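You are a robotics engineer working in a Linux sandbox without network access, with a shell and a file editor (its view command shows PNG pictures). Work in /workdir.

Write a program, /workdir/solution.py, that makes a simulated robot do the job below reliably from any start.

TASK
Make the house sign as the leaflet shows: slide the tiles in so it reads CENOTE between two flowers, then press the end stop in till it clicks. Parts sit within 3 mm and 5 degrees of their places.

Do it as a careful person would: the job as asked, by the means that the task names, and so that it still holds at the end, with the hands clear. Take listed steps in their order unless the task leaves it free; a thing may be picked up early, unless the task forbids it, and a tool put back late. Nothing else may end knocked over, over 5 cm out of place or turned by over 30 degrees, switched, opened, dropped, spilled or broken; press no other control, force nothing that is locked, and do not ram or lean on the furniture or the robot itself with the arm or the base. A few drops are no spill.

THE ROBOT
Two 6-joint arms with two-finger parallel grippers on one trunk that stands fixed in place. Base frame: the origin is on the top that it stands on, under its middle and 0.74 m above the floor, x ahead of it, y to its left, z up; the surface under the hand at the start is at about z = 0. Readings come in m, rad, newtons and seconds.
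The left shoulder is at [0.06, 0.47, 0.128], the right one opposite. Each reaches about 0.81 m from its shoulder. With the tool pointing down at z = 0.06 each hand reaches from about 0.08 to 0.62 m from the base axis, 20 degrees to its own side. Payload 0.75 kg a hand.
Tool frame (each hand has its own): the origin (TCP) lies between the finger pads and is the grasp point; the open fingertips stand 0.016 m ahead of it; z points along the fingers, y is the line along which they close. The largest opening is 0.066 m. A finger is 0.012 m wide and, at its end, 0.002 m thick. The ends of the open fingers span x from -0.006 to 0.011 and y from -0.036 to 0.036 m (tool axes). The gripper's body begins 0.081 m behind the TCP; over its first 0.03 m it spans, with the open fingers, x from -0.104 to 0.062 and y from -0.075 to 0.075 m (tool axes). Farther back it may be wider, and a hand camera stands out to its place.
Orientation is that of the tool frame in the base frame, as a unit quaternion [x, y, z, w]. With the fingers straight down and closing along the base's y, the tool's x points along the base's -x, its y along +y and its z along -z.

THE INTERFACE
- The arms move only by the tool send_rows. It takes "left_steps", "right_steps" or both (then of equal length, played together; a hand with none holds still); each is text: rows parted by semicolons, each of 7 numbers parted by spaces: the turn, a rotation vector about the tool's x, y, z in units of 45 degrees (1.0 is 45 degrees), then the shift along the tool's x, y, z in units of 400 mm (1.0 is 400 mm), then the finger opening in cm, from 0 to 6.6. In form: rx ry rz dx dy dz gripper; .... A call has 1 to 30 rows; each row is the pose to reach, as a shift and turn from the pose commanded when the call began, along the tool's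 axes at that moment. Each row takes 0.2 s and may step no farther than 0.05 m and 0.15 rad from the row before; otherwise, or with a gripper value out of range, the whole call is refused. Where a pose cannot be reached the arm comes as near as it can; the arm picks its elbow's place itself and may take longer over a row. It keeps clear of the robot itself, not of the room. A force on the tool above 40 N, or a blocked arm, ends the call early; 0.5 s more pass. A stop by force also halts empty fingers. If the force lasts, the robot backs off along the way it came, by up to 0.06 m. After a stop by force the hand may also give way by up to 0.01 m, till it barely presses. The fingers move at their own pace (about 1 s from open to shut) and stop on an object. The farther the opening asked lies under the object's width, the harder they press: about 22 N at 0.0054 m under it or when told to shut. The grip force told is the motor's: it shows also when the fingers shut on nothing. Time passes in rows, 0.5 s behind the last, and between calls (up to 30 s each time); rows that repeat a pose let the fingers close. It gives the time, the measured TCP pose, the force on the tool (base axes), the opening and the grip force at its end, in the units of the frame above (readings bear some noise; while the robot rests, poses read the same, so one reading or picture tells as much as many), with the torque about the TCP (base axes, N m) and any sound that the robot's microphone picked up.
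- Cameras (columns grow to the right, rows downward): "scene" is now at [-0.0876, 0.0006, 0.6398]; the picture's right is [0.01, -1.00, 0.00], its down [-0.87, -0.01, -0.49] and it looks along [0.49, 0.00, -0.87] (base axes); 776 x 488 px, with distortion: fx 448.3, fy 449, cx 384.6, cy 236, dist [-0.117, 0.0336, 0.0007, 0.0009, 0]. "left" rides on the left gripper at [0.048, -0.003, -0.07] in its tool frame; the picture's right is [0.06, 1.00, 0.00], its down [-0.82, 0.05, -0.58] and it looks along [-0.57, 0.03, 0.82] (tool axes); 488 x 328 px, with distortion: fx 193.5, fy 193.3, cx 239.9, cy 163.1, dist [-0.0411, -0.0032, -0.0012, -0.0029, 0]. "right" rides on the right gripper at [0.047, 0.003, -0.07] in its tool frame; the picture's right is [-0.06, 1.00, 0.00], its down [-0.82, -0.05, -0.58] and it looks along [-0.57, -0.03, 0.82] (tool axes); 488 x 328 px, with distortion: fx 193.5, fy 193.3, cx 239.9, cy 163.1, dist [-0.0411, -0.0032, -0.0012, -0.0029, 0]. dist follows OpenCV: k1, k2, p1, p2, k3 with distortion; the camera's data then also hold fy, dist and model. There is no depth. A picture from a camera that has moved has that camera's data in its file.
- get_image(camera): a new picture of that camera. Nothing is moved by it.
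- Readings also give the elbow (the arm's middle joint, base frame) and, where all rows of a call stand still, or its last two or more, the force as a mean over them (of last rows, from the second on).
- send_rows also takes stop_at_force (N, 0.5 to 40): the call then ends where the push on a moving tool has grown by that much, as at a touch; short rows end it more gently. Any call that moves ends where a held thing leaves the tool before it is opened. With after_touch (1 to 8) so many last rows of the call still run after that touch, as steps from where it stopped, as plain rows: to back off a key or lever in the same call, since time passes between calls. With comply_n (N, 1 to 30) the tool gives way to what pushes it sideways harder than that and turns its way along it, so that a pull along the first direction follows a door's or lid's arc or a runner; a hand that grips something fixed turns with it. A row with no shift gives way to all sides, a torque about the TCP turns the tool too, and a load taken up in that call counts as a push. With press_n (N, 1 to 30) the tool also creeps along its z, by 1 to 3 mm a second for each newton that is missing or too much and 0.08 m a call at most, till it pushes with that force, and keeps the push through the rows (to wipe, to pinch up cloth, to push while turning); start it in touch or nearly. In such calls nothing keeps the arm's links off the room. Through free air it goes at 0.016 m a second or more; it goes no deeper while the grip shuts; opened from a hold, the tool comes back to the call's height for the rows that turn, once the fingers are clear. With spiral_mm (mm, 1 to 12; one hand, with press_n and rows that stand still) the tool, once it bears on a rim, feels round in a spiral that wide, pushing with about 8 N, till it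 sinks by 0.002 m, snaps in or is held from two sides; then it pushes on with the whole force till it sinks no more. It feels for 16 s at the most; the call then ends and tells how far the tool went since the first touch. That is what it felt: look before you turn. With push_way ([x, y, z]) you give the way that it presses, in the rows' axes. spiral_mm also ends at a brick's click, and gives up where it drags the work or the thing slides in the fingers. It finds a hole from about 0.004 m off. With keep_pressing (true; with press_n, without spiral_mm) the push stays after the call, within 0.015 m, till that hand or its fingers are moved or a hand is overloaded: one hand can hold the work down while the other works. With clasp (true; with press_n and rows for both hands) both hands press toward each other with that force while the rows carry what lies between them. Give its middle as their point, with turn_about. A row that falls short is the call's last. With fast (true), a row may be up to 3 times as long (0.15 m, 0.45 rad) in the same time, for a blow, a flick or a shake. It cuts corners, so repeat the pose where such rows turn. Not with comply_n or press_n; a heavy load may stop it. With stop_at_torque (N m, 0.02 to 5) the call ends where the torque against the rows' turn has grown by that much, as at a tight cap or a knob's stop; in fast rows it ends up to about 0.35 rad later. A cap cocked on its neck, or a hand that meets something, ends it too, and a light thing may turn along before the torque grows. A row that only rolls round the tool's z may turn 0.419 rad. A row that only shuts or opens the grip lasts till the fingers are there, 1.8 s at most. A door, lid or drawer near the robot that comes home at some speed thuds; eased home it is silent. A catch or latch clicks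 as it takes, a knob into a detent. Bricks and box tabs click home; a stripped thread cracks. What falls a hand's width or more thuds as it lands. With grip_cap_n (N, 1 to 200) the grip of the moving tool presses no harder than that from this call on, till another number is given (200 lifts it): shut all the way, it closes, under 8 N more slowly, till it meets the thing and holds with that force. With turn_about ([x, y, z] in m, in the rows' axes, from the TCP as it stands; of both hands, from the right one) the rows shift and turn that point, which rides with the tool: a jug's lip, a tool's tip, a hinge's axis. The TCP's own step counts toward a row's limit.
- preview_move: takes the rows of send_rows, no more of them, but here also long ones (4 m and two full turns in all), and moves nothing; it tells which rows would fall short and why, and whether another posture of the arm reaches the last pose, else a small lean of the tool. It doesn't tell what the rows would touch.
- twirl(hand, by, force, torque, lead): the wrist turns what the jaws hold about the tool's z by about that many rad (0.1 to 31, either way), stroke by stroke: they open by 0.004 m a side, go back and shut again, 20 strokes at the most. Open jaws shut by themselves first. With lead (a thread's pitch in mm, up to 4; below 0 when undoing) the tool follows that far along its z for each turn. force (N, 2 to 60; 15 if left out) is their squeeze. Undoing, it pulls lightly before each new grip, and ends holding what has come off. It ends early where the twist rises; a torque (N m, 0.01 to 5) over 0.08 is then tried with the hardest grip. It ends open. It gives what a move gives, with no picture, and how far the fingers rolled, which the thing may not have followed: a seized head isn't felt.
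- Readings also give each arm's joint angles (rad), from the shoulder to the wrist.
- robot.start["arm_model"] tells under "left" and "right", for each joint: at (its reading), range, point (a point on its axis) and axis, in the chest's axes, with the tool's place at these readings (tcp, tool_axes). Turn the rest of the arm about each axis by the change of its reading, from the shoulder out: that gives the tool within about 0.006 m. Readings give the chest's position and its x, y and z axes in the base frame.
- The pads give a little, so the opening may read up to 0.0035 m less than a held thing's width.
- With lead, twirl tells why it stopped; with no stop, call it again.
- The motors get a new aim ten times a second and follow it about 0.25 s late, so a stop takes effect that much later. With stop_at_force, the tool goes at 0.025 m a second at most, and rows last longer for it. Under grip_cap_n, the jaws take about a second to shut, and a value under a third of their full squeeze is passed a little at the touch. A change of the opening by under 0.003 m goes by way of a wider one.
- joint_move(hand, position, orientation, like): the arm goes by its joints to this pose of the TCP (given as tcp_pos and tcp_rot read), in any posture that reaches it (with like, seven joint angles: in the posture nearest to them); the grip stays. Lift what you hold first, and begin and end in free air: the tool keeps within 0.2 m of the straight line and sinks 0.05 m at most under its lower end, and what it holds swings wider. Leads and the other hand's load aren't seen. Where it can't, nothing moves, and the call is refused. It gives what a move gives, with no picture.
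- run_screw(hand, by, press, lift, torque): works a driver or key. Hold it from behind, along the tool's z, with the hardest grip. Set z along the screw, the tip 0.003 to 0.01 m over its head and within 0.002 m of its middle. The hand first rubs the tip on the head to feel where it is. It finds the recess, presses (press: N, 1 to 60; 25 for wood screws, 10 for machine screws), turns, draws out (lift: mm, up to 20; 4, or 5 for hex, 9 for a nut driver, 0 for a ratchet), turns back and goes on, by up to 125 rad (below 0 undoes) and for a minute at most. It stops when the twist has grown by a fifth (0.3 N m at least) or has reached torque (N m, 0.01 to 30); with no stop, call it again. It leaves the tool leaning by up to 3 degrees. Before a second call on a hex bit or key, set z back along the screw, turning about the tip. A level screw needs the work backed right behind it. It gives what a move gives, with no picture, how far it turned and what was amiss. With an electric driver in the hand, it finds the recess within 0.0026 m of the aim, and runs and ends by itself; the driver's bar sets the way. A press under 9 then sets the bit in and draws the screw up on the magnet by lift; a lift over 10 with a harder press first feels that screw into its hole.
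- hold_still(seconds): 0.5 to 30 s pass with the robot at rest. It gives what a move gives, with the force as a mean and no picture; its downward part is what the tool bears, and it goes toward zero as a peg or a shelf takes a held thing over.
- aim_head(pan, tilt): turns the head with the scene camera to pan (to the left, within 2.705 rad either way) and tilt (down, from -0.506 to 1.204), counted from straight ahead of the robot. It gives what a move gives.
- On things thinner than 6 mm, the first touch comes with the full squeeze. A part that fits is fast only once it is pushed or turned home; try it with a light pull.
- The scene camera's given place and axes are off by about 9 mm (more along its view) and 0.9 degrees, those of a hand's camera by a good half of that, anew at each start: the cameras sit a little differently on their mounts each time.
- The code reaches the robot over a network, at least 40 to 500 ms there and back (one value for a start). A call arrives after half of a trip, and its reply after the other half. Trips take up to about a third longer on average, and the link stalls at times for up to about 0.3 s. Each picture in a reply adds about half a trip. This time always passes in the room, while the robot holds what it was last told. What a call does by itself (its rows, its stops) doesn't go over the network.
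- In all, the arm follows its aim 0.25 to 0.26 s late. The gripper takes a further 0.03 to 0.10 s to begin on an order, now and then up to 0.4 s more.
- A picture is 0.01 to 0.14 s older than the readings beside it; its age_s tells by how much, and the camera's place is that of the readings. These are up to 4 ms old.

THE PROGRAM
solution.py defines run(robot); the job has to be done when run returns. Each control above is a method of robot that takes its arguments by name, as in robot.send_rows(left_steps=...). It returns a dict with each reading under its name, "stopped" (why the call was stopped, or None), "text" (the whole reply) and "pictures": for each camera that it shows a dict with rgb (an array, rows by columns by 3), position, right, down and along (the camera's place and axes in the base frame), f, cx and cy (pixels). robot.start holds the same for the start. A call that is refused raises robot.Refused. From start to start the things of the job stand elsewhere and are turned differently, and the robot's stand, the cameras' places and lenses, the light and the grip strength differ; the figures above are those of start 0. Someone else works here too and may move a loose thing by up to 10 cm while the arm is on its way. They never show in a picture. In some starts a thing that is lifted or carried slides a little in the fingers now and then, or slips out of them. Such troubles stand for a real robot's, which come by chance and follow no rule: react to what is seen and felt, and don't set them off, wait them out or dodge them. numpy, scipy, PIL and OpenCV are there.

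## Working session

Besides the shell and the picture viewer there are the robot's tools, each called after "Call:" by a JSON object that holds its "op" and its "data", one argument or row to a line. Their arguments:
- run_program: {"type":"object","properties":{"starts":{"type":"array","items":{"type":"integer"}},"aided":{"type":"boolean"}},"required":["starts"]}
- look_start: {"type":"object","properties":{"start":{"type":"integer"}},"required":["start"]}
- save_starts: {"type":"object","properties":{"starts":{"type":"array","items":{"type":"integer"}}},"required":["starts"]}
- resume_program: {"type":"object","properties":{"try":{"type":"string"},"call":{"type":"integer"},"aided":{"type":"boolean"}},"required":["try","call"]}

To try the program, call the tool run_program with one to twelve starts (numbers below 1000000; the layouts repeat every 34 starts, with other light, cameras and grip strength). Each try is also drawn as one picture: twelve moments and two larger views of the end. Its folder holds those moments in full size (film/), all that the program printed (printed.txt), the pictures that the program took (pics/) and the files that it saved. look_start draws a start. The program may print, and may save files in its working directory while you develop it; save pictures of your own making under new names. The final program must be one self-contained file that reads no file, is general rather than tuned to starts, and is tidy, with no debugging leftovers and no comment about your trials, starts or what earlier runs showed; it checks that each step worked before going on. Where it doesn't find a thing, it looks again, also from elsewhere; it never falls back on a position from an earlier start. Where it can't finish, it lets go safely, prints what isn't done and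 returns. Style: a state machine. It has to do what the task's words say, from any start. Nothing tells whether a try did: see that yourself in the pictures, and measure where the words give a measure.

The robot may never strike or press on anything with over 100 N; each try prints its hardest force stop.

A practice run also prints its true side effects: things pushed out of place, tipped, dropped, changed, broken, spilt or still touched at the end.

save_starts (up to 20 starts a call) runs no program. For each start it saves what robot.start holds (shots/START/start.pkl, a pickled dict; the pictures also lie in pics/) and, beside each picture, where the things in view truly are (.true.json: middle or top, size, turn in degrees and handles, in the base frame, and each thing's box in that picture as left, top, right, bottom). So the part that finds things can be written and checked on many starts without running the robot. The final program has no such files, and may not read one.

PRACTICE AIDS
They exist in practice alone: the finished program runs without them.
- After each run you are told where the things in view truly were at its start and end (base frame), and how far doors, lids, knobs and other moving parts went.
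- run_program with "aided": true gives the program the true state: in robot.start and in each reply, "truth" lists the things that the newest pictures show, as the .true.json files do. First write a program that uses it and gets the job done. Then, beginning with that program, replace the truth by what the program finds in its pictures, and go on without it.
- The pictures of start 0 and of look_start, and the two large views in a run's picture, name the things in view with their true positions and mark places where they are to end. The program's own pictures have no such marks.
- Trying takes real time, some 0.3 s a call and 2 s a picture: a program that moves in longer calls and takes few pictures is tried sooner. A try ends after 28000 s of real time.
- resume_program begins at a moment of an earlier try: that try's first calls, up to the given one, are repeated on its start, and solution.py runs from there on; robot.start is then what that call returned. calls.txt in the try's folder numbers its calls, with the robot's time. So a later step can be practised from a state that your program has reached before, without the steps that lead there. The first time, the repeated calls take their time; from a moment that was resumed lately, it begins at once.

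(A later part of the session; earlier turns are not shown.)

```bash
        super().__init__(robot, side)
        self.mount = None
        self.leaflet = None
        self.home = downward((0.26, 1.06 * self.links.shoulder[1], 0.2))

    def picture(self):
        return View(self.robot.get_image(camera=self.side)["pictures"][self.side])

    def look(self):
        view = self.picture()
        view.pose = self.tool @ self.mount
        hide_fingers(view, self.tool, self.opening)
        return view

    def find_mount(self):
        """Measures where the camera sits against the fingers, from their outline before the bright floor."""
        for heading, pitch in ((0, 40), (25, 50), (0, 25), (45, 35)):
            self.move(downward(self.home[:3, 3] + (0.08, 0, 0.05), heading * DEG * np.sign(self.home[1, 3]), pitch * DEG))
            views, openings = [], []
            for opening in (WIDE_OPEN, 30 * MM):
                self.grip(opening)
                views.append(self.picture())
                views[-1].pose = inverse(self.read) @ views[-1].pose
                openings.append(self.opening)
            self.asked_opening = WIDE_OPEN
            fingers, share = fit_fingers(views, openings)
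            note(self.side, "mount", share, step_between(np.eye(4), fingers) / U6)  # DEV
            if share > 0.75:
                self.mount = inverse(fingers) @ views[0].pose
                return
        raise Trouble(f"the {self.side} camera does not make out its fingers")

    def clearance(self, tool, load=()):
        """How far the hand and its load keep from the leaflet, the camera's pole and the arm's own foot."""
        points = apply(tool, np.vstack([HAND_POINTS, *load]))
        from_foot = np.linalg.norm(points[:, :2] - self.links.shoulder[:2], axis=1) - FOOT_RADIUS
        least = min(np.linalg.norm(points[:, :2], axis=1).min() - POLE_RADIUS,
                    np.maximum(from_foot, points[:, 2] - FOOT_HEIGHT).min())
        if self.leaflet is not None:
            x, y, z = apply(inverse(self.leaflet), points).T
            least = min(least, np.max([z * np.sin(LEAFLET_LEAN) - x * np.cos(LEAFLET_LEAN), abs(y) - LEAFLET_WIDTH / 2,
                                       z - LEAFLET_HEIGHT], 0).min())
        return least

    def strain(self, *tools):
        """Nothing for poses with room to spare, more as they near a limit, infinite where they cannot be taken."""
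        leeway, clearance = min(map(self.leeway, tools)), min(map(self.clearance, tools))
        if leeway < 0.04 or clearance < 3 * MM:
            return np.inf
        return 10 * max(0, 0.3 - leeway) + 200 * max(0, 20 * MM - clearance)

    def at_height(self, tool, height):
        """The pose drawn back along the fingers until their tips are at least this high, and kept within reach."""
        tool = tool @ shift(z=min(0, (height - apply(tool, TIP)[2]) / tool[2, 2]))
        inward = (self.links.shoulder - tool[:3, 3]) * (1, 1, 0)
        for _ in range(12):
            if self.joints_for(tool)[2] > 0.25:
                break
            tool = pose(5 * MM * inward / np.linalg.norm(inward)) @ tool
        return tool

    def travel(self, goal, height, load=()):
        """Goes up, across at that height and down to the goal, by a detour where the way is tight."""
        first, last = self.at_height(self.tool, height), self.at_height(goal, height)
        wanted = min(15 * MM, self.clearance(first, load) - 2 * MM, self.clearance(last, load) - 2 * MM)

        def aside(tool, by):
            middle = np.array([0.27, 0.6 * self.links.shoulder[1], tool[2, 3]]) - tool[:3, 3]
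            middle[1] *= tool[0, 3] < 0.27
            return pose(middle * min(1, by / (np.linalg.norm(middle) + 1e-9))) @ tool

        best = None
        for early, late in sorted(itertools.product((0, 0.04, 0.08, 0.14), repeat=2), key=sum):
            goals = [self.tool]
            for tool in (first, aside(first, early), aside(last, late), last):
                if np.linalg.norm(step_between(goals[-1], tool)) > 3 * MM and np.linalg.norm(step_between(goal, tool)) > 3 * MM:
                    goals.append(tool)
            tools = self.route(goals[1:] + [goal])
            room = min(self.clearance(tool, load) for tool in tools) - (min(map(self.leeway, tools)) < -0.03)
            if best is None or room > best[0]:
                best = room, goals[1:] + [goal]
            if room >= wanted:
                break
        self.move(*best[1])


def calibrate(scene, tiles, looks):
    """Finds the arms' joint offsets, the scene camera's true pose and the tiles' places from all sightings.

    A look is (hand, joint angles, {tile's number: its pose in the camera's axes}); the scene's has no hand.
    Gives the offsets by hand, the step that corrects the scene camera, and the tiles' poses.
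    """
    hands = list(dict.fromkeys(hand for hand, _, _ in looks if hand))
    blocks = ([np.array([1, 2, 2, 2.5, 2.5, 3]) * DEG] * len(hands) + [(0.008, 0.008, 0.014, *[0.9 * DEG] * 3)] * 1
              + [(0.1, 0.1, 0.1, 1, 1, 1)] * len(tiles) + [(*[0.5 * MM] * 3, *[0.2 * DEG] * 3)] * len(looks))
    spread = np.concatenate(blocks)
    near = [any(hand and number in seen for hand, _, seen in looks) for number in range(len(tiles))]

    def unpack(x):
        x = (x * spread).reshape(-1, 6)
        return (dict(zip(hands, x)), x[len(hands)], [nudged(t, step) for t, step in zip(tiles, x[len(hands) + 1:])], x[-len(looks):])

    def corners(tile):
        points = apply(tile, tile_corners())
        return (points[:, :2] / points[:, 2:]).ravel()

    def misses(x, levels):
        offsets, correction, places, wobbles = unpack(x)
        groups = []
        for (hand, q, seen), wobble in zip(looks, wobbles):
            camera = nudged(hand.links.tool(q + offsets[hand]), wobble) @ hand.mount if hand else nudged(scene, correction)
            groups += [(corners(inverse(camera) @ places[number]) - corners(tile)) / (0.002 if hand else 0.0008)
                       for number, tile in seen.items()]
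        for place, level in zip(places, levels):
            lie = np.array([place[2, 3] - (level or 17 * MM), place[0, 2], place[1, 2]])
            groups.append(lie / ((0.5 * MM, 0.4 * DEG, 0.4 * DEG) if level else (5 * MM, 4 * DEG, 4 * DEG)))
        return groups

    x, levels = np.zeros(len(spread)), [None] * len(tiles)
    for tolerance in (100, 20, 6, 3, 2, 2, 2):
        if tolerance <= 3:
            places = unpack(x)[2]
            flat = [seen and tilt_of(place) < 3 * DEG for place, seen in zip(places, near)]
            rack = np.median([place[2, 3] for place, is_flat in zip(places, flat) if is_flat] or [0])
            levels = [is_flat and (RACK_FACE if place[2, 3] > rack - 6 * MM else TILE_THICKNESS) for place, is_flat in zip(places, flat)]
        groups = misses(x, levels)
        weights = np.concatenate([np.full(len(g), 1 / (1 + np.mean(g ** 2) / tolerance ** 2)) for g in groups])
        rest = np.concatenate(groups)
        slopes = np.stack([np.concatenate(misses(x + 1e-5 * step, levels)) - rest for step in np.eye(len(x))], 1) / 1e-5
        x -= np.linalg.solve((slopes.T * weights) @ slopes + np.eye(len(x)), (slopes.T * weights) @ rest + x)
    note("calibration", np.array([np.sqrt(np.mean(g ** 2)) for g in misses(x, levels)]), levels)  # DEV
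    return unpack(x)[:3]
E
sed -i 's/^import functools/import functools\nimport itertools\nfrom dataclasses import dataclass/' src/p1_base.py
sed -i 's/^SIGN = "\*CENOTE\*"/RACK_FACE = 20 * MM\nSIGN = "*CENOTE*"/' src/p3_tiles.py
cat > src/p8_job.py <<'E'


# ---------------------------------------------------------------- the job

FACE_UP = pose(rotation=np.array([[0, -1, 0], [-1, 0, 0], [0, 0, -1.0]]))
TILE_OPENING, SLIDE_OPENING, TILE_SQUEEZE = 57 * MM, 53 * MM, 38 * MM
LAY_X, SLID_X, HOME_X = 42 * MM, -24 * MM, -33 * MM
LOOK_HEIGHT = 45 * MM
MOST_TROUBLES = 14


@dataclass(eq=False)
class Tile:
    kind: str
    pose: np.ndarray


def tile_hold(flip, pitch):
    """A tile's pose in tool axes when it is gripped across its width, the tips just above its back."""
    depth = TILE_THICKNESS - 1.2 * MM - 5 * MM * abs(np.sin(pitch))
    return pose(TIP) @ spin(y=pitch) @ FACE_UP @ spin(z=flip * np.pi) @ shift(z=depth)


def like(thing, other):
    """The pose, turned half round if that brings it nearer the other's."""
    return thing @ spin(z=np.pi) if thing[:2, 0] @ other[:2, 0] < 0 else thing


class Job:
    """A state machine: each state is a method that checks its own work and gives the next state."""

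    def __init__(self, robot):
        self.robot = robot
        self.hands = [Hand(robot, side) for side in ("left", "right")]
        self.correction = np.zeros(6)
        self.frame = None
        self.tiles = []
        self.count = 0
        self.hand = self.tile = self.hold = self.relay = None
        self.troubles = 0

    def run(self):
        state = self.prepare
        while state:
            note("==", state.__name__, self.count, self.hand and self.hand.side, self.robot.last.get("time_s"))  # DEV
            try:
                state = state()
            except (Trouble, self.robot.Refused) as trouble:
                print(f"{state.__name__}: {trouble}")
                note("TROUBLE", trouble)  # DEV
                self.troubles += 1
                state = self.recover if self.troubles <= 4 else None

    # -- seeing

    def overview(self):
        view = View(self.robot.get_image(camera="scene")["pictures"]["scene"])
        view.pose = nudged(view.pose, self.correction)
        return view

    def note_leaflet(self, view):
        leaflet = find_leaflet(view)
        for hand in self.hands:
            hand.leaflet = hand.leaflet if leaflet is None else leaflet

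    def spot_tile(self, view, tile, reach):
        """The pose of a tile that should lie within reach of its last known place, or None."""
        x, y, z = tile.pose[:3, 3]
        fit = fit_tile(view, tile.kind, tile.pose)
        if fit[1] < 0.9 or gap(fit[0], tile.pose) > 25 * MM:
            size = reach + 0.06
            others = [t.pose for t in self.tiles if t is not tile and t.kind == tile.kind]
            found = [place for _, place, _ in find_tiles(view, [tile.kind], (x - size, x + size, y - size, y + size), z, 3)
                     if gap(place, tile.pose) < reach and all(gap(place, other) > 35 * MM for other in others)]
            if not found:
                return None
            fit = fit_tile(view, tile.kind, min(found, key=lambda place: gap(place, tile.pose)))
        note("spot", tile.kind, fit[1], fit[2], step_between(tile.pose, fit[0]) / U6)  # DEV
        if fit[1] < 0.85 or fit[2] < 0.5:
            return None
        return like(fit[0], tile.pose) if tile.kind in SAME_UPSIDE_DOWN else fit[0]

    def spot_frame(self, view):
        """Refines the frame's pose from a hand's picture of its mouth."""
        frame, shares = fit_frame(view, self.frame, (6 * MM, 6 * MM, 2 * MM, DEG / 2, DEG / 2, 2 * DEG), (12, 7, 4, 2, 2))
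        note("frame", np.array([*shares["rim"], *shares["slot"]]), step_between(self.frame, frame) / U6, frame[:3, 3] / MM)  # DEV
        if shares["rim"][0] < 0.1 or shares["rim"][1] < 0.6:
            raise Trouble("the frame is not where it was")
        self.frame = levelled(frame)

    def look_past_tile(self):
        """Measures the tile between the fingers and the frame behind it. Gives the tile's pose."""
        view = self.hand.look()
        tile, likeness, share = fit_tile(view, self.tile.kind, self.hand.tool @ self.hold)
        note("held", likeness, share, step_between(self.hand.tool @ self.hold, tile) / U6)  # DEV
        if likeness < 0.8:
            raise Trouble("the tile is not between the fingers")
        self.hold = inverse(self.hand.tool) @ tile
        hide_tile(view, tile)
        self.spot_frame(view)
        return tile

    def in_channel(self, x, lift=0.0):
        return self.frame @ shift(x, 0, TILE_THICKNESS + lift)

    def height_over(self, start, goal):
        """The height of what lies near the way between two poses."""
        top = FLOOR + LIP_TOP + 10 * MM
        way = start[:2, 3] + np.linspace(0, 1, 20)[:, None] * (goal - start)[:2, 3]
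        for tile in self.tiles:
            if np.linalg.norm(way - tile.pose[:2, 3], axis=1).min() < 0.14:
                top = max(top, apply(tile.pose, tile_corners())[:, 2].max())
        return top

    def go(self, hand, goal):
        """Brings an empty hand to a pose, the other one out of its way."""
        for other in self.hands:
            if other is not hand:
                self.park(other)
        hand.travel(goal, self.height_over(hand.tool, goal) + 25 * MM)

    def park(self, hand):
        if np.linalg.norm(step_between(hand.tool, hand.home)) > 0.05:
            hand.travel(hand.home, 0.08)

    def carry(self, place):
        """Carries the held tile low over the table to a place."""
        hand = self.hand
        goal = place @ inverse(self.hold)
        load = apply(self.hold, tile_corners(depth=TILE_THICKNESS))
        hang = max(apply(tool, TIP)[2] - apply(tool, load)[:, 2].min() for tool in (hand.tool, goal))
        hand.travel(goal, self.height_over(hand.tool, goal) + hang + 12 * MM, [load])
        self.check_grip()

    def check_grip(self):
        if not TILE_WIDTH - 6 * MM < self.hand.opening < TILE_WIDTH + 3 * MM:
            raise Trouble("no tile is in the fingers")

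    # -- planning

    def best_hold(self, hand, tile, places):
        """The easiest way for a hand to take a tile and bring it to these places, as (cost, hold)."""
        options = []
        for flip, pitch in itertools.product((0, 1), np.arange(-32, 33, 8) * DEG):
            hold = tile_hold(flip, pitch)
            grasp, goals = tile @ inverse(hold), [place @ inverse(hold) for place in places]
            strain = hand.strain(grasp, grasp @ shift(z=-LOOK_HEIGHT), *goals, *(raised(goal, 30 * MM) for goal in goals))
            roll = abs(hand.joints_for(grasp)[5]) + abs(hand.joints_for(grasp)[5] - hand.joints_for(goals[0])[5])
            options.append((strain + 4 * abs(pitch) + 2 * np.linalg.norm(lean_and_heading(grasp)[0]) + 0.15 * roll, hold))
        return min(options, key=lambda option: option[0])

    def plan_tile(self, tile):
        """The easiest way to the mouth, as (cost, hand, hold, the place on the lips where the other hand takes over)."""
        mouth = [self.in_channel(LAY_X), self.in_channel(SLID_X)]
        options = [(*self.best_hold(hand, tile.pose, mouth), hand, None) for hand in self.hands]
        if min(option[0] for option in options) > 4:
            spots = sorted(np.arange(CLOSED_END + 0.04, -0.06, 0.04), key=lambda x: abs(self.in_channel(x)[1, 3]))[:4]
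            for x, way, (giver, taker) in itertools.product(spots, (0, np.pi), (self.hands, self.hands[::-1])):
                relay = shift(x, 0, LIP_TOP + TILE_THICKNESS) @ spin(z=way)
                cost, hold = self.best_hold(giver, tile.pose, [self.frame @ relay])
                if np.isfinite(cost):
                    options.append((3 + cost + self.best_hold(taker, self.frame @ relay, mouth)[0], hold, giver, relay))
        return min(options, key=lambda option: option[0])

    # -- states

    def prepare(self):
        for hand in sorted(self.hands, key=lambda hand: -abs(hand.tool[1, 3])):
            hand.anchor()
            hand.find_mount()
            hand.move(hand.home)
        self.robot.aim_head(pan=0.0, tilt=1.05)
        return self.calibrate

    def calibrate(self):
        """Each hand looks at the tiles from several poses, which ties the arms and the cameras together."""
        scene = self.overview()
        self.note_leaflet(scene)
        self.tiles = [Tile(kind, place) for kind, place, _ in find_tiles(scene, sorted(set(SIGN)), TABLE)]
        looks = [(None, None, {number: inverse(scene.pose) @ tile.pose for number, tile in enumerate(self.tiles)})]
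        for hand in self.hands:
            side = np.sign(hand.home[1, 3])
            reach = {tile: gap(tile.pose, pose(hand.links.shoulder)) for tile in self.tiles}
            near, far = (min(reach, key=lambda tile: abs(reach[tile] - best)) for best in (0.3, 0.52))
            for tile, heading, pitch in ((far, 0, 10), (far, -80, 0), (near, -80, 0), (near, 10, -10)):
                goal = downward((*tile.pose[:2, 3], 0.1), side * heading * DEG, pitch * DEG) @ shift(x=0.01)
                while (hand.clearance(goal) < 0.04 or hand.leeway(goal) < 0.15) and goal[0, 3] > 0.25:
                    goal = shift(-0.01) @ goal
                self.go(hand, goal)
                view = hand.look()
                seen = {number: self.spot_tile(view, other, 0.045) for number, other in enumerate(self.tiles)
                        if gap(other.pose, goal) < 0.13}
                looks.append((hand, hand.q, {number: inverse(view.pose) @ place for number, place in seen.items() if place is not None}))
        offsets, correction, places = calibrate(scene.pose, [tile.pose for tile in self.tiles], looks)
        note("offsets", [o / DEG for o in offsets.values()], correction / U6, *("\n%s %s" % (t.kind, step_between(np.eye(4), p) / U6) for t, p in zip(self.tiles, places)))  # DEV
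        self.correction = correction
        for hand in self.hands:
            hand.offsets = offsets[hand]
            hand.take(hand.reply)
        return self.survey

    def survey(self):
        """Finds everything anew, and how far the sign has got."""
        for hand in self.hands:
            self.park(hand)
        view = self.overview()
        self.note_leaflet(view)
        self.frame = find_frame(view, 1 * MM)
        if self.frame is None:
            raise Trouble("the frame is not in sight")
        known, self.tiles, inside = self.tiles, [], []
        for kind, place, _ in find_tiles(view, sorted(set(SIGN)), TABLE):
            if kind in SAME_UPSIDE_DOWN:
                before = [tile.pose for tile in known if tile.kind == kind and gap(tile.pose, place) < 0.12]
                place = like(place, min(before, key=lambda other: gap(other, place), default=spin(z=-np.pi / 2)))
            local = inverse(self.frame) @ place
            on_lips = any(gap(tile.pose, place) < 0.02 and tile.pose[2, 3] > FLOOR + LIP_TOP for tile in known)
            if CLOSED_END < local[0, 3] < LIP_END + TILE_WIDTH / 2 - 5 * MM and abs(local[1, 3]) < 4 * MM and abs(local[1, 0]) < 0.1 and not on_lips:
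                inside.append((local[0, 3], kind))
            else:
                self.tiles.append(Tile(kind, place))
        word = "".join(kind for _, kind in sorted(inside))
        note("survey", word, step_between(np.eye(4), self.frame) / U6, *("\n%s %s" % (t.kind, step_between(np.eye(4), t.pose) / U6) for t in self.tiles))  # DEV
        if not SIGN.startswith(word):
            raise Trouble(f"the sign reads {word}")
        self.count = len(word)
        return self.fetch_tile if self.count < len(SIGN) else self.push_home

    def fetch_tile(self):
        plans = {tile: self.plan_tile(tile) for tile in self.tiles if tile.kind == SIGN[self.count]}
        if not plans:
            raise Trouble(f"tile {SIGN[self.count]} is not in sight")
        self.tile = tile = min(plans, key=lambda tile: plans[tile][0])
        cost, self.hold, self.hand, self.relay = plans[tile]
        hand = self.hand
        note("plan", tile.kind, cost, hand.side, turn_vector(self.hold @ inverse(tile_hold(0, 0))) / DEG, self.relay is not None)  # DEV
        if not np.isfinite(cost):
            raise Trouble(f"tile {tile.kind} is out of reach")
        hand.asked_opening = WIDE_OPEN
        self.go(hand, tile.pose @ inverse(self.hold) @ shift(z=-LOOK_HEIGHT))
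        expected, seen = tile.pose, self.spot_tile(hand.look(), tile, 0.13)
        if seen is None:
            raise Trouble(f"tile {tile.kind} is not where it was")
        tile.pose = levelled(seen) if tilt_of(seen) < 3 * DEG else seen
        step = step_between(expected, tile.pose)
        if np.linalg.norm(step[:3]) > 15 * MM or np.linalg.norm(step[3:]) > 10 * DEG:
            return self.fetch_tile
        grasp = tile.pose @ inverse(self.hold)
        hand.asked_opening = TILE_OPENING
        hand.move(grasp @ shift(z=-25 * MM), grasp, free=False)
        hand.settle(grasp, 2 * MM, 1.2 * MM, 2)
        note("grasp miss", (apply(hand.tool, TIP) - apply(grasp, TIP)) / MM)  # DEV
        self.hold = inverse(hand.tool) @ tile.pose
        self.hold[1, 3] = 0
        hand.grip(TILE_SQUEEZE)
        note("gripped", hand.opening / MM, hand.reply[hand.side + "_gripper_force"])  # DEV
        self.check_grip()
        self.tiles.remove(tile)
        return self.lay_tile if self.relay is None else self.pass_tile

    def set_down(self, place, height):
        """Lowers the held tile onto a place of the frame, from a last look at that height, and lets go."""
        hand = self.hand
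        self.carry(raised(self.frame @ place, 28 * MM))
        self.look_past_tile()
        hand.move(raised(self.frame @ place, height) @ inverse(self.hold))
        self.look_past_tile()
        hand.settle(raised(self.frame @ place, height) @ inverse(self.hold), 0.5 * MM, 2 * MM)
        note("above", step_between(self.frame @ place, hand.tool @ self.hold) / U6)  # DEV
        hand.move(raised(self.frame @ place, -2.5 * MM) @ inverse(self.hold), speed=0.5, free=False)
        note("down", step_between(self.frame @ place, hand.tool @ self.hold) / U6)  # DEV
        hand.grip(SLIDE_OPENING)
        self.tile.pose = self.look_past_tile()
        note("laid", step_between(self.frame @ place, self.tile.pose) / U6, "tip", apply(inverse(self.frame) @ hand.tool, TIP) / MM)  # DEV
        self.tiles.append(self.tile)
        return step_between(self.frame @ place, self.tile.pose)

    def pass_tile(self):
        """Lays the tile across the frame's lips for the other hand."""
        self.set_down(self.relay, 6 * MM)
        self.hand.grip(TILE_OPENING)
        return self.fetch_tile

    def lay_tile(self):
        miss = self.set_down(shift(LAY_X, 0, TILE_THICKNESS), 9 * MM)
        if abs(miss[1]) > 3 * MM or np.linalg.norm(miss[3:5]) > 2.5 * DEG:
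            raise Trouble("the tile does not lie flat in the mouth")
        return self.slide_tile

    def slide_tile(self):
        """Slides the tile under the lips between the loose fingers; the front one pushes the others on."""
        hand, tile = self.hand, self.tile
        end = SLID_X + (6 * MM if self.count == len(SIGN) - 1 else 0)
        start = hand.tool
        tips = apply(inverse(self.frame) @ start, TIP)
        lowest = min(apply(start, TIP + (side * 5 * MM, 0, 0))[2] for side in (1, -1))
        rise = tile.pose[2, 3] - 5 * MM - lowest
        pushed = end - (SLIDE_OPENING - TILE_WIDTH) / 2 - tips[0]
        for part in (0.5, 1):
            goal = pose(self.frame[:3, :3] @ (part * pushed, -tips[1], rise)) @ start
            hand.move(*([raised(start, rise)] if part < 1 else []), goal, speed=0.35, free=False)
            note("slide", part, (apply(hand.tool, TIP) - apply(goal, TIP)) @ self.frame[:3, :3] / MM, hand.reply[hand.side + "_force"])  # DEV
        back = pose(self.frame[:3, 0] * 1.5 * MM) @ hand.tool
        hand.asked_opening = SLIDE_OPENING
        hand.move(back, raised(back, 20 * MM), pose(self.frame[:3, 0] * 20 * MM) @ raised(back, 50 * MM))
        tile.pose = self.in_channel(end)
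        view = hand.look()
        self.spot_frame(view)
        seen = self.spot_tile(view, tile, 0.06)
        miss = None if seen is None else step_between(self.in_channel(end), seen)
        note("slid", None if seen is None else miss / U6)  # DEV
        if miss is None or miss[0] > 12 * MM or abs(miss[1]) > 3 * MM or abs(miss[2]) > 4 * MM:
            raise Trouble("the tile did not slide in")
        self.tiles.remove(tile)
        self.count += 1
        return self.fetch_tile if self.count < len(SIGN) else self.push_home

    def push_home(self):
        """Pushes the row of tiles up to the closed end with the shut fingertips."""
        last = Tile(SIGN[-1], self.in_channel(HOME_X))
        places = [self.in_channel(x) for x in (30 * MM, -10 * MM)]
        _, hold, hand = min(((*self.best_hold(hand, places[0], places), hand) for hand in self.hands), key=lambda option: option[0])
        self.hand = hand

        def tool_at(x, lift):
            return self.in_channel(x, lift + 1.8 * MM) @ inverse(hold)

        for extra in (0, 3 * MM, 6 * MM):
            hand.asked_opening = WIDE_OPEN
            self.go(hand, tool_at(-5 * MM, LOOK_HEIGHT))
            view = hand.look()
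            self.spot_frame(view)
            seen = self.spot_tile(view, last, 0.045)
            if seen is None:
                raise Trouble("the last tile is not in the frame")
            x = apply(inverse(self.frame), seen[:3, 3])[0]
            note("home", x / MM, step_between(self.in_channel(x), seen) / U6)  # DEV
            if extra > 4 * MM:
                break
            hand.asked_opening = 0
            behind = x + TILE_WIDTH / 2 + 14 * MM
            hand.move(tool_at(behind, 25 * MM), tool_at(behind, 0), speed=0.5)
            hand.settle(tool_at(behind, 0), 2 * MM, 1 * MM)
            goal = tool_at(HOME_X + TILE_WIDTH / 2 + 2 * MM - extra, 0)
            hand.move(goal, speed=0.2, free=False)
            note("pushed", (apply(hand.tool, TIP) - apply(goal, TIP)) @ self.frame[:3, :3] / MM, hand.reply[hand.side + "_force"])  # DEV
            hand.move(tool_at(HOME_X + TILE_WIDTH / 2 + 12 * MM, 3 * MM), tool_at(HOME_X + TILE_WIDTH / 2 + 12 * MM, 30 * MM))
        return self.stop_pictures

    def recover(self):
        for hand in self.hands:
            if hand.aim is None:
                hand.play([np.r_[hand.read[2, :3] * 0.02 * k, 0, 0, 0] for k in (1, 2, 3)])
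                hand.anchor()
            if hand.asked_opening < SLIDE_OPENING:
                hand.grip(TILE_OPENING)
        return self.survey


def run(robot):
    Job(robot).run()
E
cat > dev_tail.py <<'E'


import pickle, time, traceback
np.set_printoptions(precision=2, suppress=True, linewidth=200)
U6 = np.array([MM] * 3 + [DEG] * 3)
_notes = []
def note(*a):
    _notes.append('[%d] ' % len(_R.log) + ' '.join('%.2f' % x if isinstance(x, float) else str(x) for x in a))
class Logged:
    def __init__(s, robot):
        s._r = robot; s.start = robot.start; s.Refused = robot.Refused; s.log = []; s.last = {}
    def __getattr__(s, name):
        f = getattr(s._r, name)
        def call(**k):
            r = f(**k)
            if name == 'get_image': r['state'] = s.last
            else:
                s.last = {**s.last, **{a: b for a, b in r.items() if a not in ('pictures', 'text', 'truth')}}
                odd = [l for l in r['text'].split('\n') if not l.startswith(('left_', 'right_', 'time_s', 'chest', 'head pan', 'left joints', 'right joints'))]
            s.log.append((name, k, r))
            if name != 'get_image' and odd: note('TEXT', r['stopped'], odd)
            return r
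        return call
_views = []
def _keep(cls, name):
    f = getattr(cls, name)
    def g(self, *a, **k):
        v = f(self, *a, **k)
        _views.append(dict(n=len(_R.log), pose=v.pose.copy(), side=getattr(self, 'side', 'scene'), tool=getattr(self, 'tool', None), opening=getattr(self, 'opening', None),
                           frame=_J.frame, hold=_J.hold, kind=_J.tile and _J.tile.kind))
        return v
    setattr(cls, name, g)
_keep(Hand, 'look'); _keep(Job, 'overview')
def run(robot):
    global _R, _J
    _R = Logged(robot); _J = Job(_R)
    try:
        _J.run()
    except Exception:
        note(traceback.format_exc()); print(traceback.format_exc()[-500:])
    finally:
        open('notes.txt', 'w').write('\n'.join(_notes) + '\n')
        pickle.dump((_R.start, _R.log), open('log.pkl', 'wb')); pickle.dump(_views, open('views.pkl', 'wb'))
E
cat > dev_extra.py <<'E'
def _stop_pictures(self):
    T = self.robot.start.get('truth')
    if not T: return None
    c = [t for t in T if 'stop' in t['name']][0]; hand = self.hands[1]; hand.asked_opening = WIDE_OPEN
    for heading, pitch, z in ((0, 0, .06), (60, 0, .06), (120, 0, .06), (180, 0, .06), (-90, 0, .06), (0, 35, .05), (90, 35, .05), (-90, 35, .05)):
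        g = downward((*c['centre'][:2], z), wrapped((c['yaw'] + heading) * DEG), pitch * DEG) @ shift(.01 - pitch * .0007)
        if np.isfinite(hand.strain(g)) and apply(g, HAND_POINTS)[:, 2].min() > .038:
            self.go(hand, g); hand.look(); note('stop picture', heading, pitch)
    self.park(hand); self.overview()
Job.stop_pictures = _stop_pictures
E
cat > build.sh <<'E'
#!/bin/bash
cd /workdir; cat $(ls src/p[0-9]*.py | python -c "import sys;print(' '.join(sorted(sys.stdin.read().split(),key=lambda f:f.split('_')[0])))") dev_tail.py dev_extra.py > solution.py; python -c "import solution"
E
chmod +x build.sh; ./build.sh; grep -n "^# -----" solution.py; sed -i "s#^np.set_printoptions#U6=np.array([MM]*3+[DEG]*3); note=print\nnp.set_printoptions#; s#sorted(glob.glob('/workdir/src/p\[0-9\]\*.py'))#sorted(glob.glob('/workdir/src/p[0-9]*.py'),key=lambda f:f.split('_')[0])#" V.py
cat > t7.py <<'E'
from V import *
class R: Refused=KeyError
for s in range(34):
    r=R(); r.start=shot(s); J=Job(r); T=truth(s); t0=time.time()
    fr=[t for t in T if 'frame' in t['name']][0]; lf=[t for t in T if 'leaf' in t['name']][0]
    J.frame=flat_pose(*fr['centre'][:2],FLOOR,fr['yaw']*DEG)@shift(.1705,-.01)
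    for h in J.hands: h.leaflet=flat_pose(*lf['centre'][:2],0,(lf['yaw']+90)*DEG)@shift(-.0965)
    out=[]
    for k,t in zip(SIGN,[t for t in T if 'tile' in t['name']]):
        c,hold,h,rel=J.plan_tile(Tile(k,flat_pose(*(np.array(t['centre'])+[0,0,.004]),t['yaw']*DEG)))
        out.append('%s%s%s%3.0f %4.1f'%(k,h.side[0],' ' if rel is None else 'R',np.arccos(-hold[2,2])/DEG,c))
    print(s,' | '.join(out),'%.1fs'%(time.time()-t0))
E
python t7.py
```

```text
15:# ---------------------------------------------------------------- poses (4 x 4)
89:# ---------------------------------------------------------------- pictures
156:# ---------------------------------------------------------------- fitting outlines to pictures
256:# ---------------------------------------------------------------- the fingers in a hand's camera
323:# ---------------------------------------------------------------- tiles
491:# ---------------------------------------------------------------- the frame and the leaflet
565:# ---------------------------------------------------------------- one arm
763:# ---------------------------------------------------------------- a hand with its camera, among obstacles
908:# ---------------------------------------------------------------- the job
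0 *r   0  0.2 | Cl   0  0.2 | Er   0  0.4 | Nl   0  0.2 | Or   0  0.2 | Tl   0  0.5 | El   0  0.2 | *r   0  0.5 0.2s
1 *r   0  0.1 | ClR  0  3.4 | Er   0  0.5 | NlR  0  3.4 | Or   0  0.2 | TlR  0  3.6 | Er  24  3.0 | *r   0  0.1 0.8s
2 *rR  0  3.7 | Cl   0  0.9 | ErR  0  3.4 | Nl   0  0.6 | OrR  0  3.7 | Tl   0  0.2 | El  24  3.3 | *rR  0  3.7 1.0s
3 *rR  0  3.7 | Cl   0  0.8 | ErR  0  3.4 | Nl   0  0.5 | Ol  16  2.4 | Tl   0  0.4 | El   0  0.7 | *rR  0  3.7 0.8s
4 *r   0  0.2 | Cr  16  2.4 | Er   0  0.3 | NlR  0  3.4 | Or   0  0.2 | TlR  0  3.7 | Er   0  0.2 | *r   0  0.2 0.6s
5 *r   0  0.2 | ClR  0  3.6 | Er   0  0.4 | NlR  0  3.7 | Or   0  0.2 | TlR  0  4.1 | Er   8  1.4 | *r   0  0.2 0.8s
6 *r   0  0.4 | ClR  0  3.4 | Er   0  0.4 | NlR  0  3.4 | Or   0  0.4 | TlR  0  3.8 | Er   0  0.9 | *r   0  0.5 0.9s
7 *r   0  0.1 | ClR  0  3.4 | Er   0  0.5 | NlR  0  3.4 | Or   0  0.1 | TlR  0  3.6 | Er  16  2.0 | *r   0  0.1 0.8s
8 *rR  0  4.1 | Cl   0  0.6 | ErR  0  3.4 | Nl   0  0.4 | Ol   8  1.5 | Tl   0  0.1 | El   0  0.6 | *rR  0  3.6 0.8s
9 *r   0  0.1 | Cr   0  0.3 | Er   0  0.4 | NlR  0  3.4 | Or   0  0.1 | TlR  0  3.9 | Er   0  0.1 | *r   0  0.1 0.6s
10 *rR  0  3.6 | Cl   0  0.7 | ErR  0  3.4 | Nl   0  0.6 | OrR  0  3.6 | Tl   0  0.1 | El  16  3.1 | *rR  0  3.6 1.0s
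11 *r   0  0.1 | Cr  16  2.2 | Er   0  0.4 | NlR  0  3.4 | Or   0  0.1 | TlR  0  3.8 | Er   0  0.1 | *r   0  0.1 0.6s
12 *r   0  0.4 | Cr  16  1.9 | Er   0  0.5 | NlR  0  3.5 | Or   0  0.4 | TlR  0  4.1 | Er   0  0.4 | *r   0  0.4 0.6s
13 *r   0  0.1 | ClR  0  3.7 | Er   0  0.5 | NlR  0  3.4 | Or   0  0.1 | TlR  0  3.7 | Er  16  1.8 | *r   0  0.1 0.9s
14 *r   0  0.9 | Cl   0  1.0 | Er   0  0.2 | Nl   0  1.0 | Or   0  0.9 | Tl   0  0.5 | Er   8  2.5 | *r   0  0.5 0.2s
15 *r   0  0.5 | Cr   0  0.6 | Er   0  0.2 | Nl   0  0.6 | Or   0  0.5 | Tl   0  0.2 | Er   0  0.5 | *r   0  0.4 0.2s
16 *r   0  0.1 | Cr  16  1.9 | Er   0  0.4 | NlR  0  3.5 | Or   0  0.1 | TlR  0  3.7 | Er   0  0.3 | *r   0  0.1 0.6s
17 *r   0  0.2 | ClR  0  3.4 | Er   0  0.4 | NlR  0  3.4 | Or   0  0.2 | TlR  0  3.8 | Er   8  1.1 | *r   0  0.2 0.8s
18 *rR  0  3.7 | Cl   0  0.5 | ErR  0  3.4 | Nl   0  0.3 | OrR  0  3.7 | Tl   0  0.2 | El  16  2.5 | *rR  0  3.7 1.0s
19 *rR  0  3.7 | Cl   0  0.5 | ErR  0  3.4 | Nl   0  0.4 | OrR  0  3.7 | Tl   0  0.2 | El  16  2.3 | *rR  0  3.7 1.0s
20 *r   0  0.1 | ClR  0  3.6 | Er   0  1.3 | NlR  0  3.4 | Or   0  0.4 | TlR  0  3.6 | Er   8  1.6 | *r   0  0.4 0.8s
21 *r   0  0.1 | ClR  0  3.4 | Er   0  0.5 | NlR  0  3.4 | Or  16  1.9 | TlR  0  4.2 | ElR  0  3.4 | *r   0  0.1 1.0s
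22 *r   0  0.2 | ClR  0  3.6 | Er   0  0.4 | NlR  0  3.4 | Or   0  0.2 | TlR  0  4.1 | Er   8  1.6 | *r   0  0.2 0.8s
23 *r   0  0.2 | Cr   0  0.2 | Er   0  0.4 | NlR  0  3.4 | Or   0  0.2 | TlR  0  3.8 | Er   0  0.4 | *r   0  0.2 0.6s
24 *rR  0  3.7 | Cl   0  0.6 | ErR  0  3.4 | Nl   0  0.5 | OrR  0  3.8 | Tl   0  0.2 | El   0  0.6 | *rR  0  3.7 1.1s
25 *rR  0  3.7 | Cl   0  0.5 | Er  16  3.7 | Nl  16  5.0 | OrR  0  3.7 | Tl   0  0.2 | El  24  3.6 | *rR  8  4.5 1.0s
26 *r   0  0.9 | ClR  0  3.5 | Er   0  1.0 | NlR  0  3.5 | Or   0  0.9 | TlR  0  3.6 | Er   8  1.2 | *r   0  0.7 0.8s
27 *rR  0  3.7 | Cl   0  0.9 | ErR  0  3.4 | Nl   0  0.5 | OrR  0  3.7 | Tl   0  0.2 | El  24  3.2 | *rR  0  3.7 1.0s
28 *rR  0  3.8 | Cl   0  0.7 | ErR  0  3.5 | Nl   0  1.4 | Ol  16  2.7 | Tl   0  0.1 | El   0  0.7 | *rR  0  3.7 0.8s
29 *r  32  7.6 | Cr  32  7.7 | El  32  inf | NlR  0  9.7 | Or  32  7.6 | Tr  32  6.8 | Er  32  7.6 | *r  32  8.5 2.0s
30 *r   0  0.2 | ClR  0  3.6 | Er   0  0.4 | NlR  0  3.4 | Or   0  0.2 | TlR  0  4.2 | Er  16  2.3 | *r   0  0.2 0.8s
31 *rR  0  3.7 | Cl   0  0.7 | ErR  0  3.4 | Nl   0  0.9 | Ol  24  3.1 | Tl   0  0.4 | El   0  0.7 | *rR  0  3.6 0.8s
32 *rR  0  4.1 | Cl   0  0.6 | ErR  0  3.4 | Nl   0  0.5 | Ol   0  0.8 | Tl   0  0.1 | El   0  0.6 | *rR  0  3.7 0.9s
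33 *rR  0  3.7 | Cl   0  0.6 | ErR  0  3.5 | Nl   0  0.7 | Ol  24  3.7 | Tl   0  0.1 | El   0  0.7 | *rR  0  3.6 0.8s
```

```bash
cd /workdir && ls && cat build.sh && wc -l src/*.py dev_*.py && cat src/p1_base.py src/p2_edges.py
```

```text
V.py
a2.py
a3.py
a4.py
a5.py
ana.py
ba.py
build.sh
cam.py
dev_extra.py
dev_log.py
dev_tail.py
e1.py
e2.py
e3.py
e4.py
faces.pkl
fr1.py
fr2.py
fr3.py
kin.py
lay.py
lg.py
mont.py
obs.pkl
pics
runs
shots
solution.py
src
start0
t1.py
t2.py
t3.py
t4.py
t5.py
t6.py
t7.py
v
xlib.py
#!/bin/bash
cd /workdir; cat $(ls src/p[0-9]*.py | python -c "import sys;print(' '.join(sorted(sys.stdin.read().split(),key=lambda f:f.split('_')[0])))") dev_tail.py dev_extra.py > solution.py; python -c "import solution"
  154 src/p1_base.py
   67 src/p25_fingers.py
  100 src/p2_edges.py
  167 src/p3_tiles.py
   74 src/p4_frame.py
  198 src/p5_arm.py
  145 src/p6_hand.py
  361 src/p8_job.py
   10 dev_extra.py
   20 dev_log.py
   43 dev_tail.py
 1339 total
import functools
import itertools
from dataclasses import dataclass

import cv2
import numpy as np
from scipy import ndimage
from scipy.spatial.transform import Rotation

MM = 0.001
DEG = np.pi / 180
UP = np.array([0.0, 0.0, 1.0])


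# ---------------------------------------------------------------- poses (4 x 4)

def turn(vector):
    """Rotation matrix of a rotation vector."""
    return cv2.Rodrigues(np.asarray(vector, float))[0]


def turn_vector(matrix):
    return Rotation.from_matrix(matrix[:3, :3]).as_rotvec()


def pose(position=(0, 0, 0), rotation=None):
    result = np.eye(4)
    result[:3, 3] = position
    if rotation is not None:
        result[:3, :3] = rotation
    return result


def flat_pose(x, y, z, yaw):
    return pose((x, y, z), turn((0, 0, yaw)))


def shift(x=0.0, y=0.0, z=0.0):
    return pose((x, y, z))


def spin(x=0.0, y=0.0, z=0.0):
    return pose(rotation=turn((x, y, z)))


def inverse(t):
    return pose(-t[:3, :3].T @ t[:3, 3], t[:3, :3].T)


def apply(t, points):
    return np.asarray(points) @ t[:3, :3].T + t[:3, 3]


def nudged(t, step):
    """The pose after a small step (shift, turn) along its own axes."""
    return t @ pose(step[:3], turn(step[3:]))


def step_between(a, b):
    relative = inverse(a) @ b
    return np.r_[relative[:3, 3], turn_vector(relative)]


def yaw_of(t):
    return np.arctan2(t[1, 0], t[0, 0])


def tilt_of(t):
    return np.arccos(np.clip(t[2, 2], -1, 1))


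def levelled(t):
    return flat_pose(*t[:3, 3], yaw_of(t))


def wrapped(angle, period=2 * np.pi):
    return (angle + period / 2) % period - period / 2


def gap(a, b):
    """Level distance between two poses."""
    return np.linalg.norm(a[:2, 3] - b[:2, 3])


def skew(v):
    return np.array([[0, -v[2], v[1]], [v[2], 0, -v[0]], [-v[1], v[0], 0]])


# ---------------------------------------------------------------- pictures

class View:
    """A picture with its lens and the camera's pose in the base frame."""

    def __init__(self, picture):
        self.rgb = np.asarray(picture["rgb"], np.float32)
        axes = np.array([picture["right"], picture["down"], picture["along"]]).T
        self.pose = pose(picture["position"], Rotation.from_matrix(axes).as_matrix())
        self.lens = np.array([[picture["f"], 0, picture["cx"]],
                              [0, picture.get("fy", picture["f"]), picture["cy"]], [0, 0, 1.0]])
        self.distortion = np.array(picture.get("dist", np.zeros(5)), float)
        self.clear = np.zeros(self.rgb.shape[:2], np.float32)
        self.clear[2:-2, 2:-2] = 1

    def project(self, points):
        local = (np.asarray(points) - self.pose[:3, 3]) @ self.pose[:3, :3]
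        depth = np.maximum(local[..., 2], 1e-4)
        x, y = local[..., 0] / depth, local[..., 1] / depth
        k1, k2, p1, p2, k3 = self.distortion
        r = x * x + y * y
        near = np.minimum(r, 4.0)
        gain = 1 + near * (k1 + near * (k2 + near * k3))
        u = x * gain + 2 * p1 * x * y + p2 * (near + 2 * x * x)
        v = y * gain + p1 * (near + 2 * y * y) + 2 * p2 * x * y
        pixels = np.stack([u * self.lens[0, 0] + self.lens[0, 2], v * self.lens[1, 1] + self.lens[1, 2]], -1)
        return np.where((r < 6)[..., None], pixels, -1e3)

    def rays(self, pixels):
        flat = cv2.undistortPointsIter(np.array(pixels, float).reshape(-1, 1, 2), self.lens, self.distortion,
                                       None, None, (cv2.TERM_CRITERIA_COUNT, 20, 0)).reshape(-1, 2)
        return np.c_[flat, np.ones(len(flat))] @ self.pose[:3, :3].T

    def pixel_size(self, point):
        """Metres that a pixel covers at a point."""
        return max((point - self.pose[:3, 3]) @ self.pose[:3, 2], 0.02) / self.lens[0, 0]

    def sample(self, points, image=None):
        """Colours at a grid of points, and whether each is in plain view."""
        pixels = self.project(points).astype(np.float32)
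        values = cv2.remap(self.rgb if image is None else image, pixels, None, cv2.INTER_LINEAR)
        return values, cv2.remap(self.clear, pixels, None, cv2.INTER_LINEAR) > 0.99

    def top_down(self, area, height, cell):
        """The picture laid on a level plane: rows along x, columns along y."""
        x0, x1, y0, y1 = area
        x, y = np.meshgrid(np.arange(x0, x1, cell), np.arange(y0, y1, cell), indexing="ij")
        points = np.stack([x, y, np.full_like(x, height)], -1)
        smoothing = 0.4 * cell / self.pixel_size(points.mean((0, 1)))
        return (points, *self.sample(points, blurred(self.rgb, smoothing)))


def blurred(image, sigma):
    return cv2.GaussianBlur(image, (0, 0), sigma) if sigma > 0.25 else image


def blurred_within(image, mask, sigma):
    mask = mask.astype(np.float32)
    return blurred(image * mask, sigma) / np.maximum(blurred(mask, sigma), 1e-3)


def peaks(score, count, spacing):
    """Indices of the highest local maxima."""
    found = np.argwhere((score == ndimage.maximum_filter(score, spacing)) & (score > 0))
    return [tuple(k) for k in found[np.argsort(-score[tuple(found.T)])[:count]]]


# ---------------------------------------------------------------- fitting outlines to pictures

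def edge_samples(segments, spacing):
    """Points along segments, with the way that each segment runs and its number."""
    points, ways, numbers = [], [], []
    for number, (a, b) in enumerate(np.asarray(segments, float)):
        length = np.linalg.norm(b - a)
        count = max(2, int(length / spacing))
        points.append(a + (b - a) * ((np.arange(count) + 0.5) / count)[:, None])
        ways.append(np.tile((b - a) / length, (count, 1)))
        numbers += [number] * count
    return np.concatenate(points), np.concatenate(ways), np.array(numbers)


def seek_edges(view, image, points, ways, reach):
    """Looks across an outline for the rise of the image from its left side to its right.

    Gives each point's normal in the picture, the edge's offset along it and the rise per pixel (0 if unseen).
    """
    pixels = view.project(points)
    along = view.project(points + 0.5 * MM * ways) - pixels
    along /= np.linalg.norm(along, axis=1)[:, None] + 1e-9
    normals = np.c_[-along[:, 1], along[:, 0]]
    offsets = np.arange(-reach - 2, reach + 2.01, 0.5)
    grid = (pixels[:, None] + offsets[None, :, None] * normals[:, None]).astype(np.float32)
    profile = sum(cv2.remap(image, grid + np.float32(side * along[:, None]), None, cv2.INTER_LINEAR)
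                  for side in (-1.5, 0, 1.5)) / 3
    clear = ndimage.minimum_filter1d(cv2.remap(view.clear, grid, None, cv2.INTER_LINEAR), 7, axis=1) > 0.99
    rise = 2 * ndimage.gaussian_filter1d(profile, 1.4, axis=1, order=1, mode="nearest") * clear
    best = (rise * np.exp(-0.5 * (offsets / (reach + 1)) ** 2))[:, 1:-1].argmax(1) + 1
    rows = np.arange(len(points))
    for _ in range(2):
        best = np.clip(best + (rise[rows, best + 1] > rise[rows, best]) - (rise[rows, best - 1] > rise[rows, best]),
                       1, len(offsets) - 2)
    before, peak, after = (rise[rows, best + k] for k in (-1, 0, 1))
    offset = offsets[best] + 0.25 * (before - after) / np.minimum(before - 2 * peak + after, -1e-6)
    good = (peak >= np.maximum(before, after)) & clear[rows, best - 1] & clear[rows, best + 1] & clear[:, len(offsets) // 2]
    return normals, np.where(good, offset, 0), np.where(good, np.maximum(peak, 0), 0)


def edge_slopes(view, thing, local, normals):
    """How far points of a thing move across their edges, in pixels, for each small step of its pose."""
    now = view.project(apply(thing, local))
    return np.stack([((view.project(apply(nudged(thing, step), local)) - now) * normals).sum(1) / 1e-5
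                     for step in np.eye(6) * 1e-5], 1)


def robust_step(slopes, offsets, weights, scale, stiffness, pull):
    """The step that best explains the offsets (pixels) while a prior pulls toward its guess."""
    step = np.zeros(slopes.shape[1])
    for width in (3 * scale, 1.5 * scale, scale, scale):
        weight = weights / (1 + ((offsets - slopes @ step) / width) ** 2) ** 2 / scale ** 2
        information = (slopes.T * weight) @ slopes
        step = np.linalg.solve(information + stiffness, (slopes.T * weight) @ offsets + stiffness @ pull)
    return step, information



def fit_outline(view, guess, outline, images, spread, reaches):
    """Aligns a thing's edges with the picture, held near the guess by the spread of its six freedoms.

    outline(eye) lists the edges seen from a place as (start, end, name of an image that rises across them).
    Gives the pose and, for each image, the share of its edges in view and the share of those that fit.
    """
    thing, stiffness = guess, np.diag(1 / np.array(spread) ** 2)
    for reach in reaches:
        edges = outline(apply(inverse(thing), view.pose[:3, 3]))
        rows, shares = [], {}
        for name, image in images.items():
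            points, ways, _ = edge_samples([edge[:2] for edge in edges if edge[2] == name], 2.5 * MM)
            normals, offsets, rises = seek_edges(view, image, apply(thing, points), ways @ thing[:3, :3].T, reach)
            clear = view.sample(apply(thing, points)[None])[1][0]
            weights = np.clip(rises, 0, 1) ** 2
            rows.append((edge_slopes(view, thing, points, normals), offsets, weights))
            shares[name] = clear.mean(), np.sum((np.abs(offsets) < 1.2) & (weights > 0.2)) / max(clear.sum(), 1)
        slopes, offsets, weights = (np.concatenate(part) for part in zip(*rows))
        thing = nudged(thing, robust_step(slopes, offsets, 0.25 * weights, max(0.5, reach / 4), stiffness,
                                          step_between(thing, guess))[0])
    return thing, shares


def best_match(points, image, shape, yaws):
    """The level pose at which a pattern of weights, shape(x, y), gathers most from a top-down map."""
    cell = points[1, 0, 0] - points[0, 0, 0]
    steps = np.arange(-int(0.27 / cell), int(0.27 / cell) + 1) * cell
    dx, dy = np.meshgrid(steps, steps, indexing="ij")
    best = -np.inf, None
    for yaw in yaws:
        weights = shape(dx * np.cos(yaw) + dy * np.sin(yaw), dy * np.cos(yaw) - dx * np.sin(yaw))
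        score = cv2.filter2D(image.astype(np.float32), -1, weights.astype(np.float32), borderType=cv2.BORDER_CONSTANT)
        at = np.unravel_index(score.argmax(), score.shape)
        if score[at] > best[0]:
            best = score[at], flat_pose(*points[at], yaw)
    return best


def contrast(inside, around):
    ring = around & ~inside
    return inside / inside.sum() - ring / ring.sum()
```

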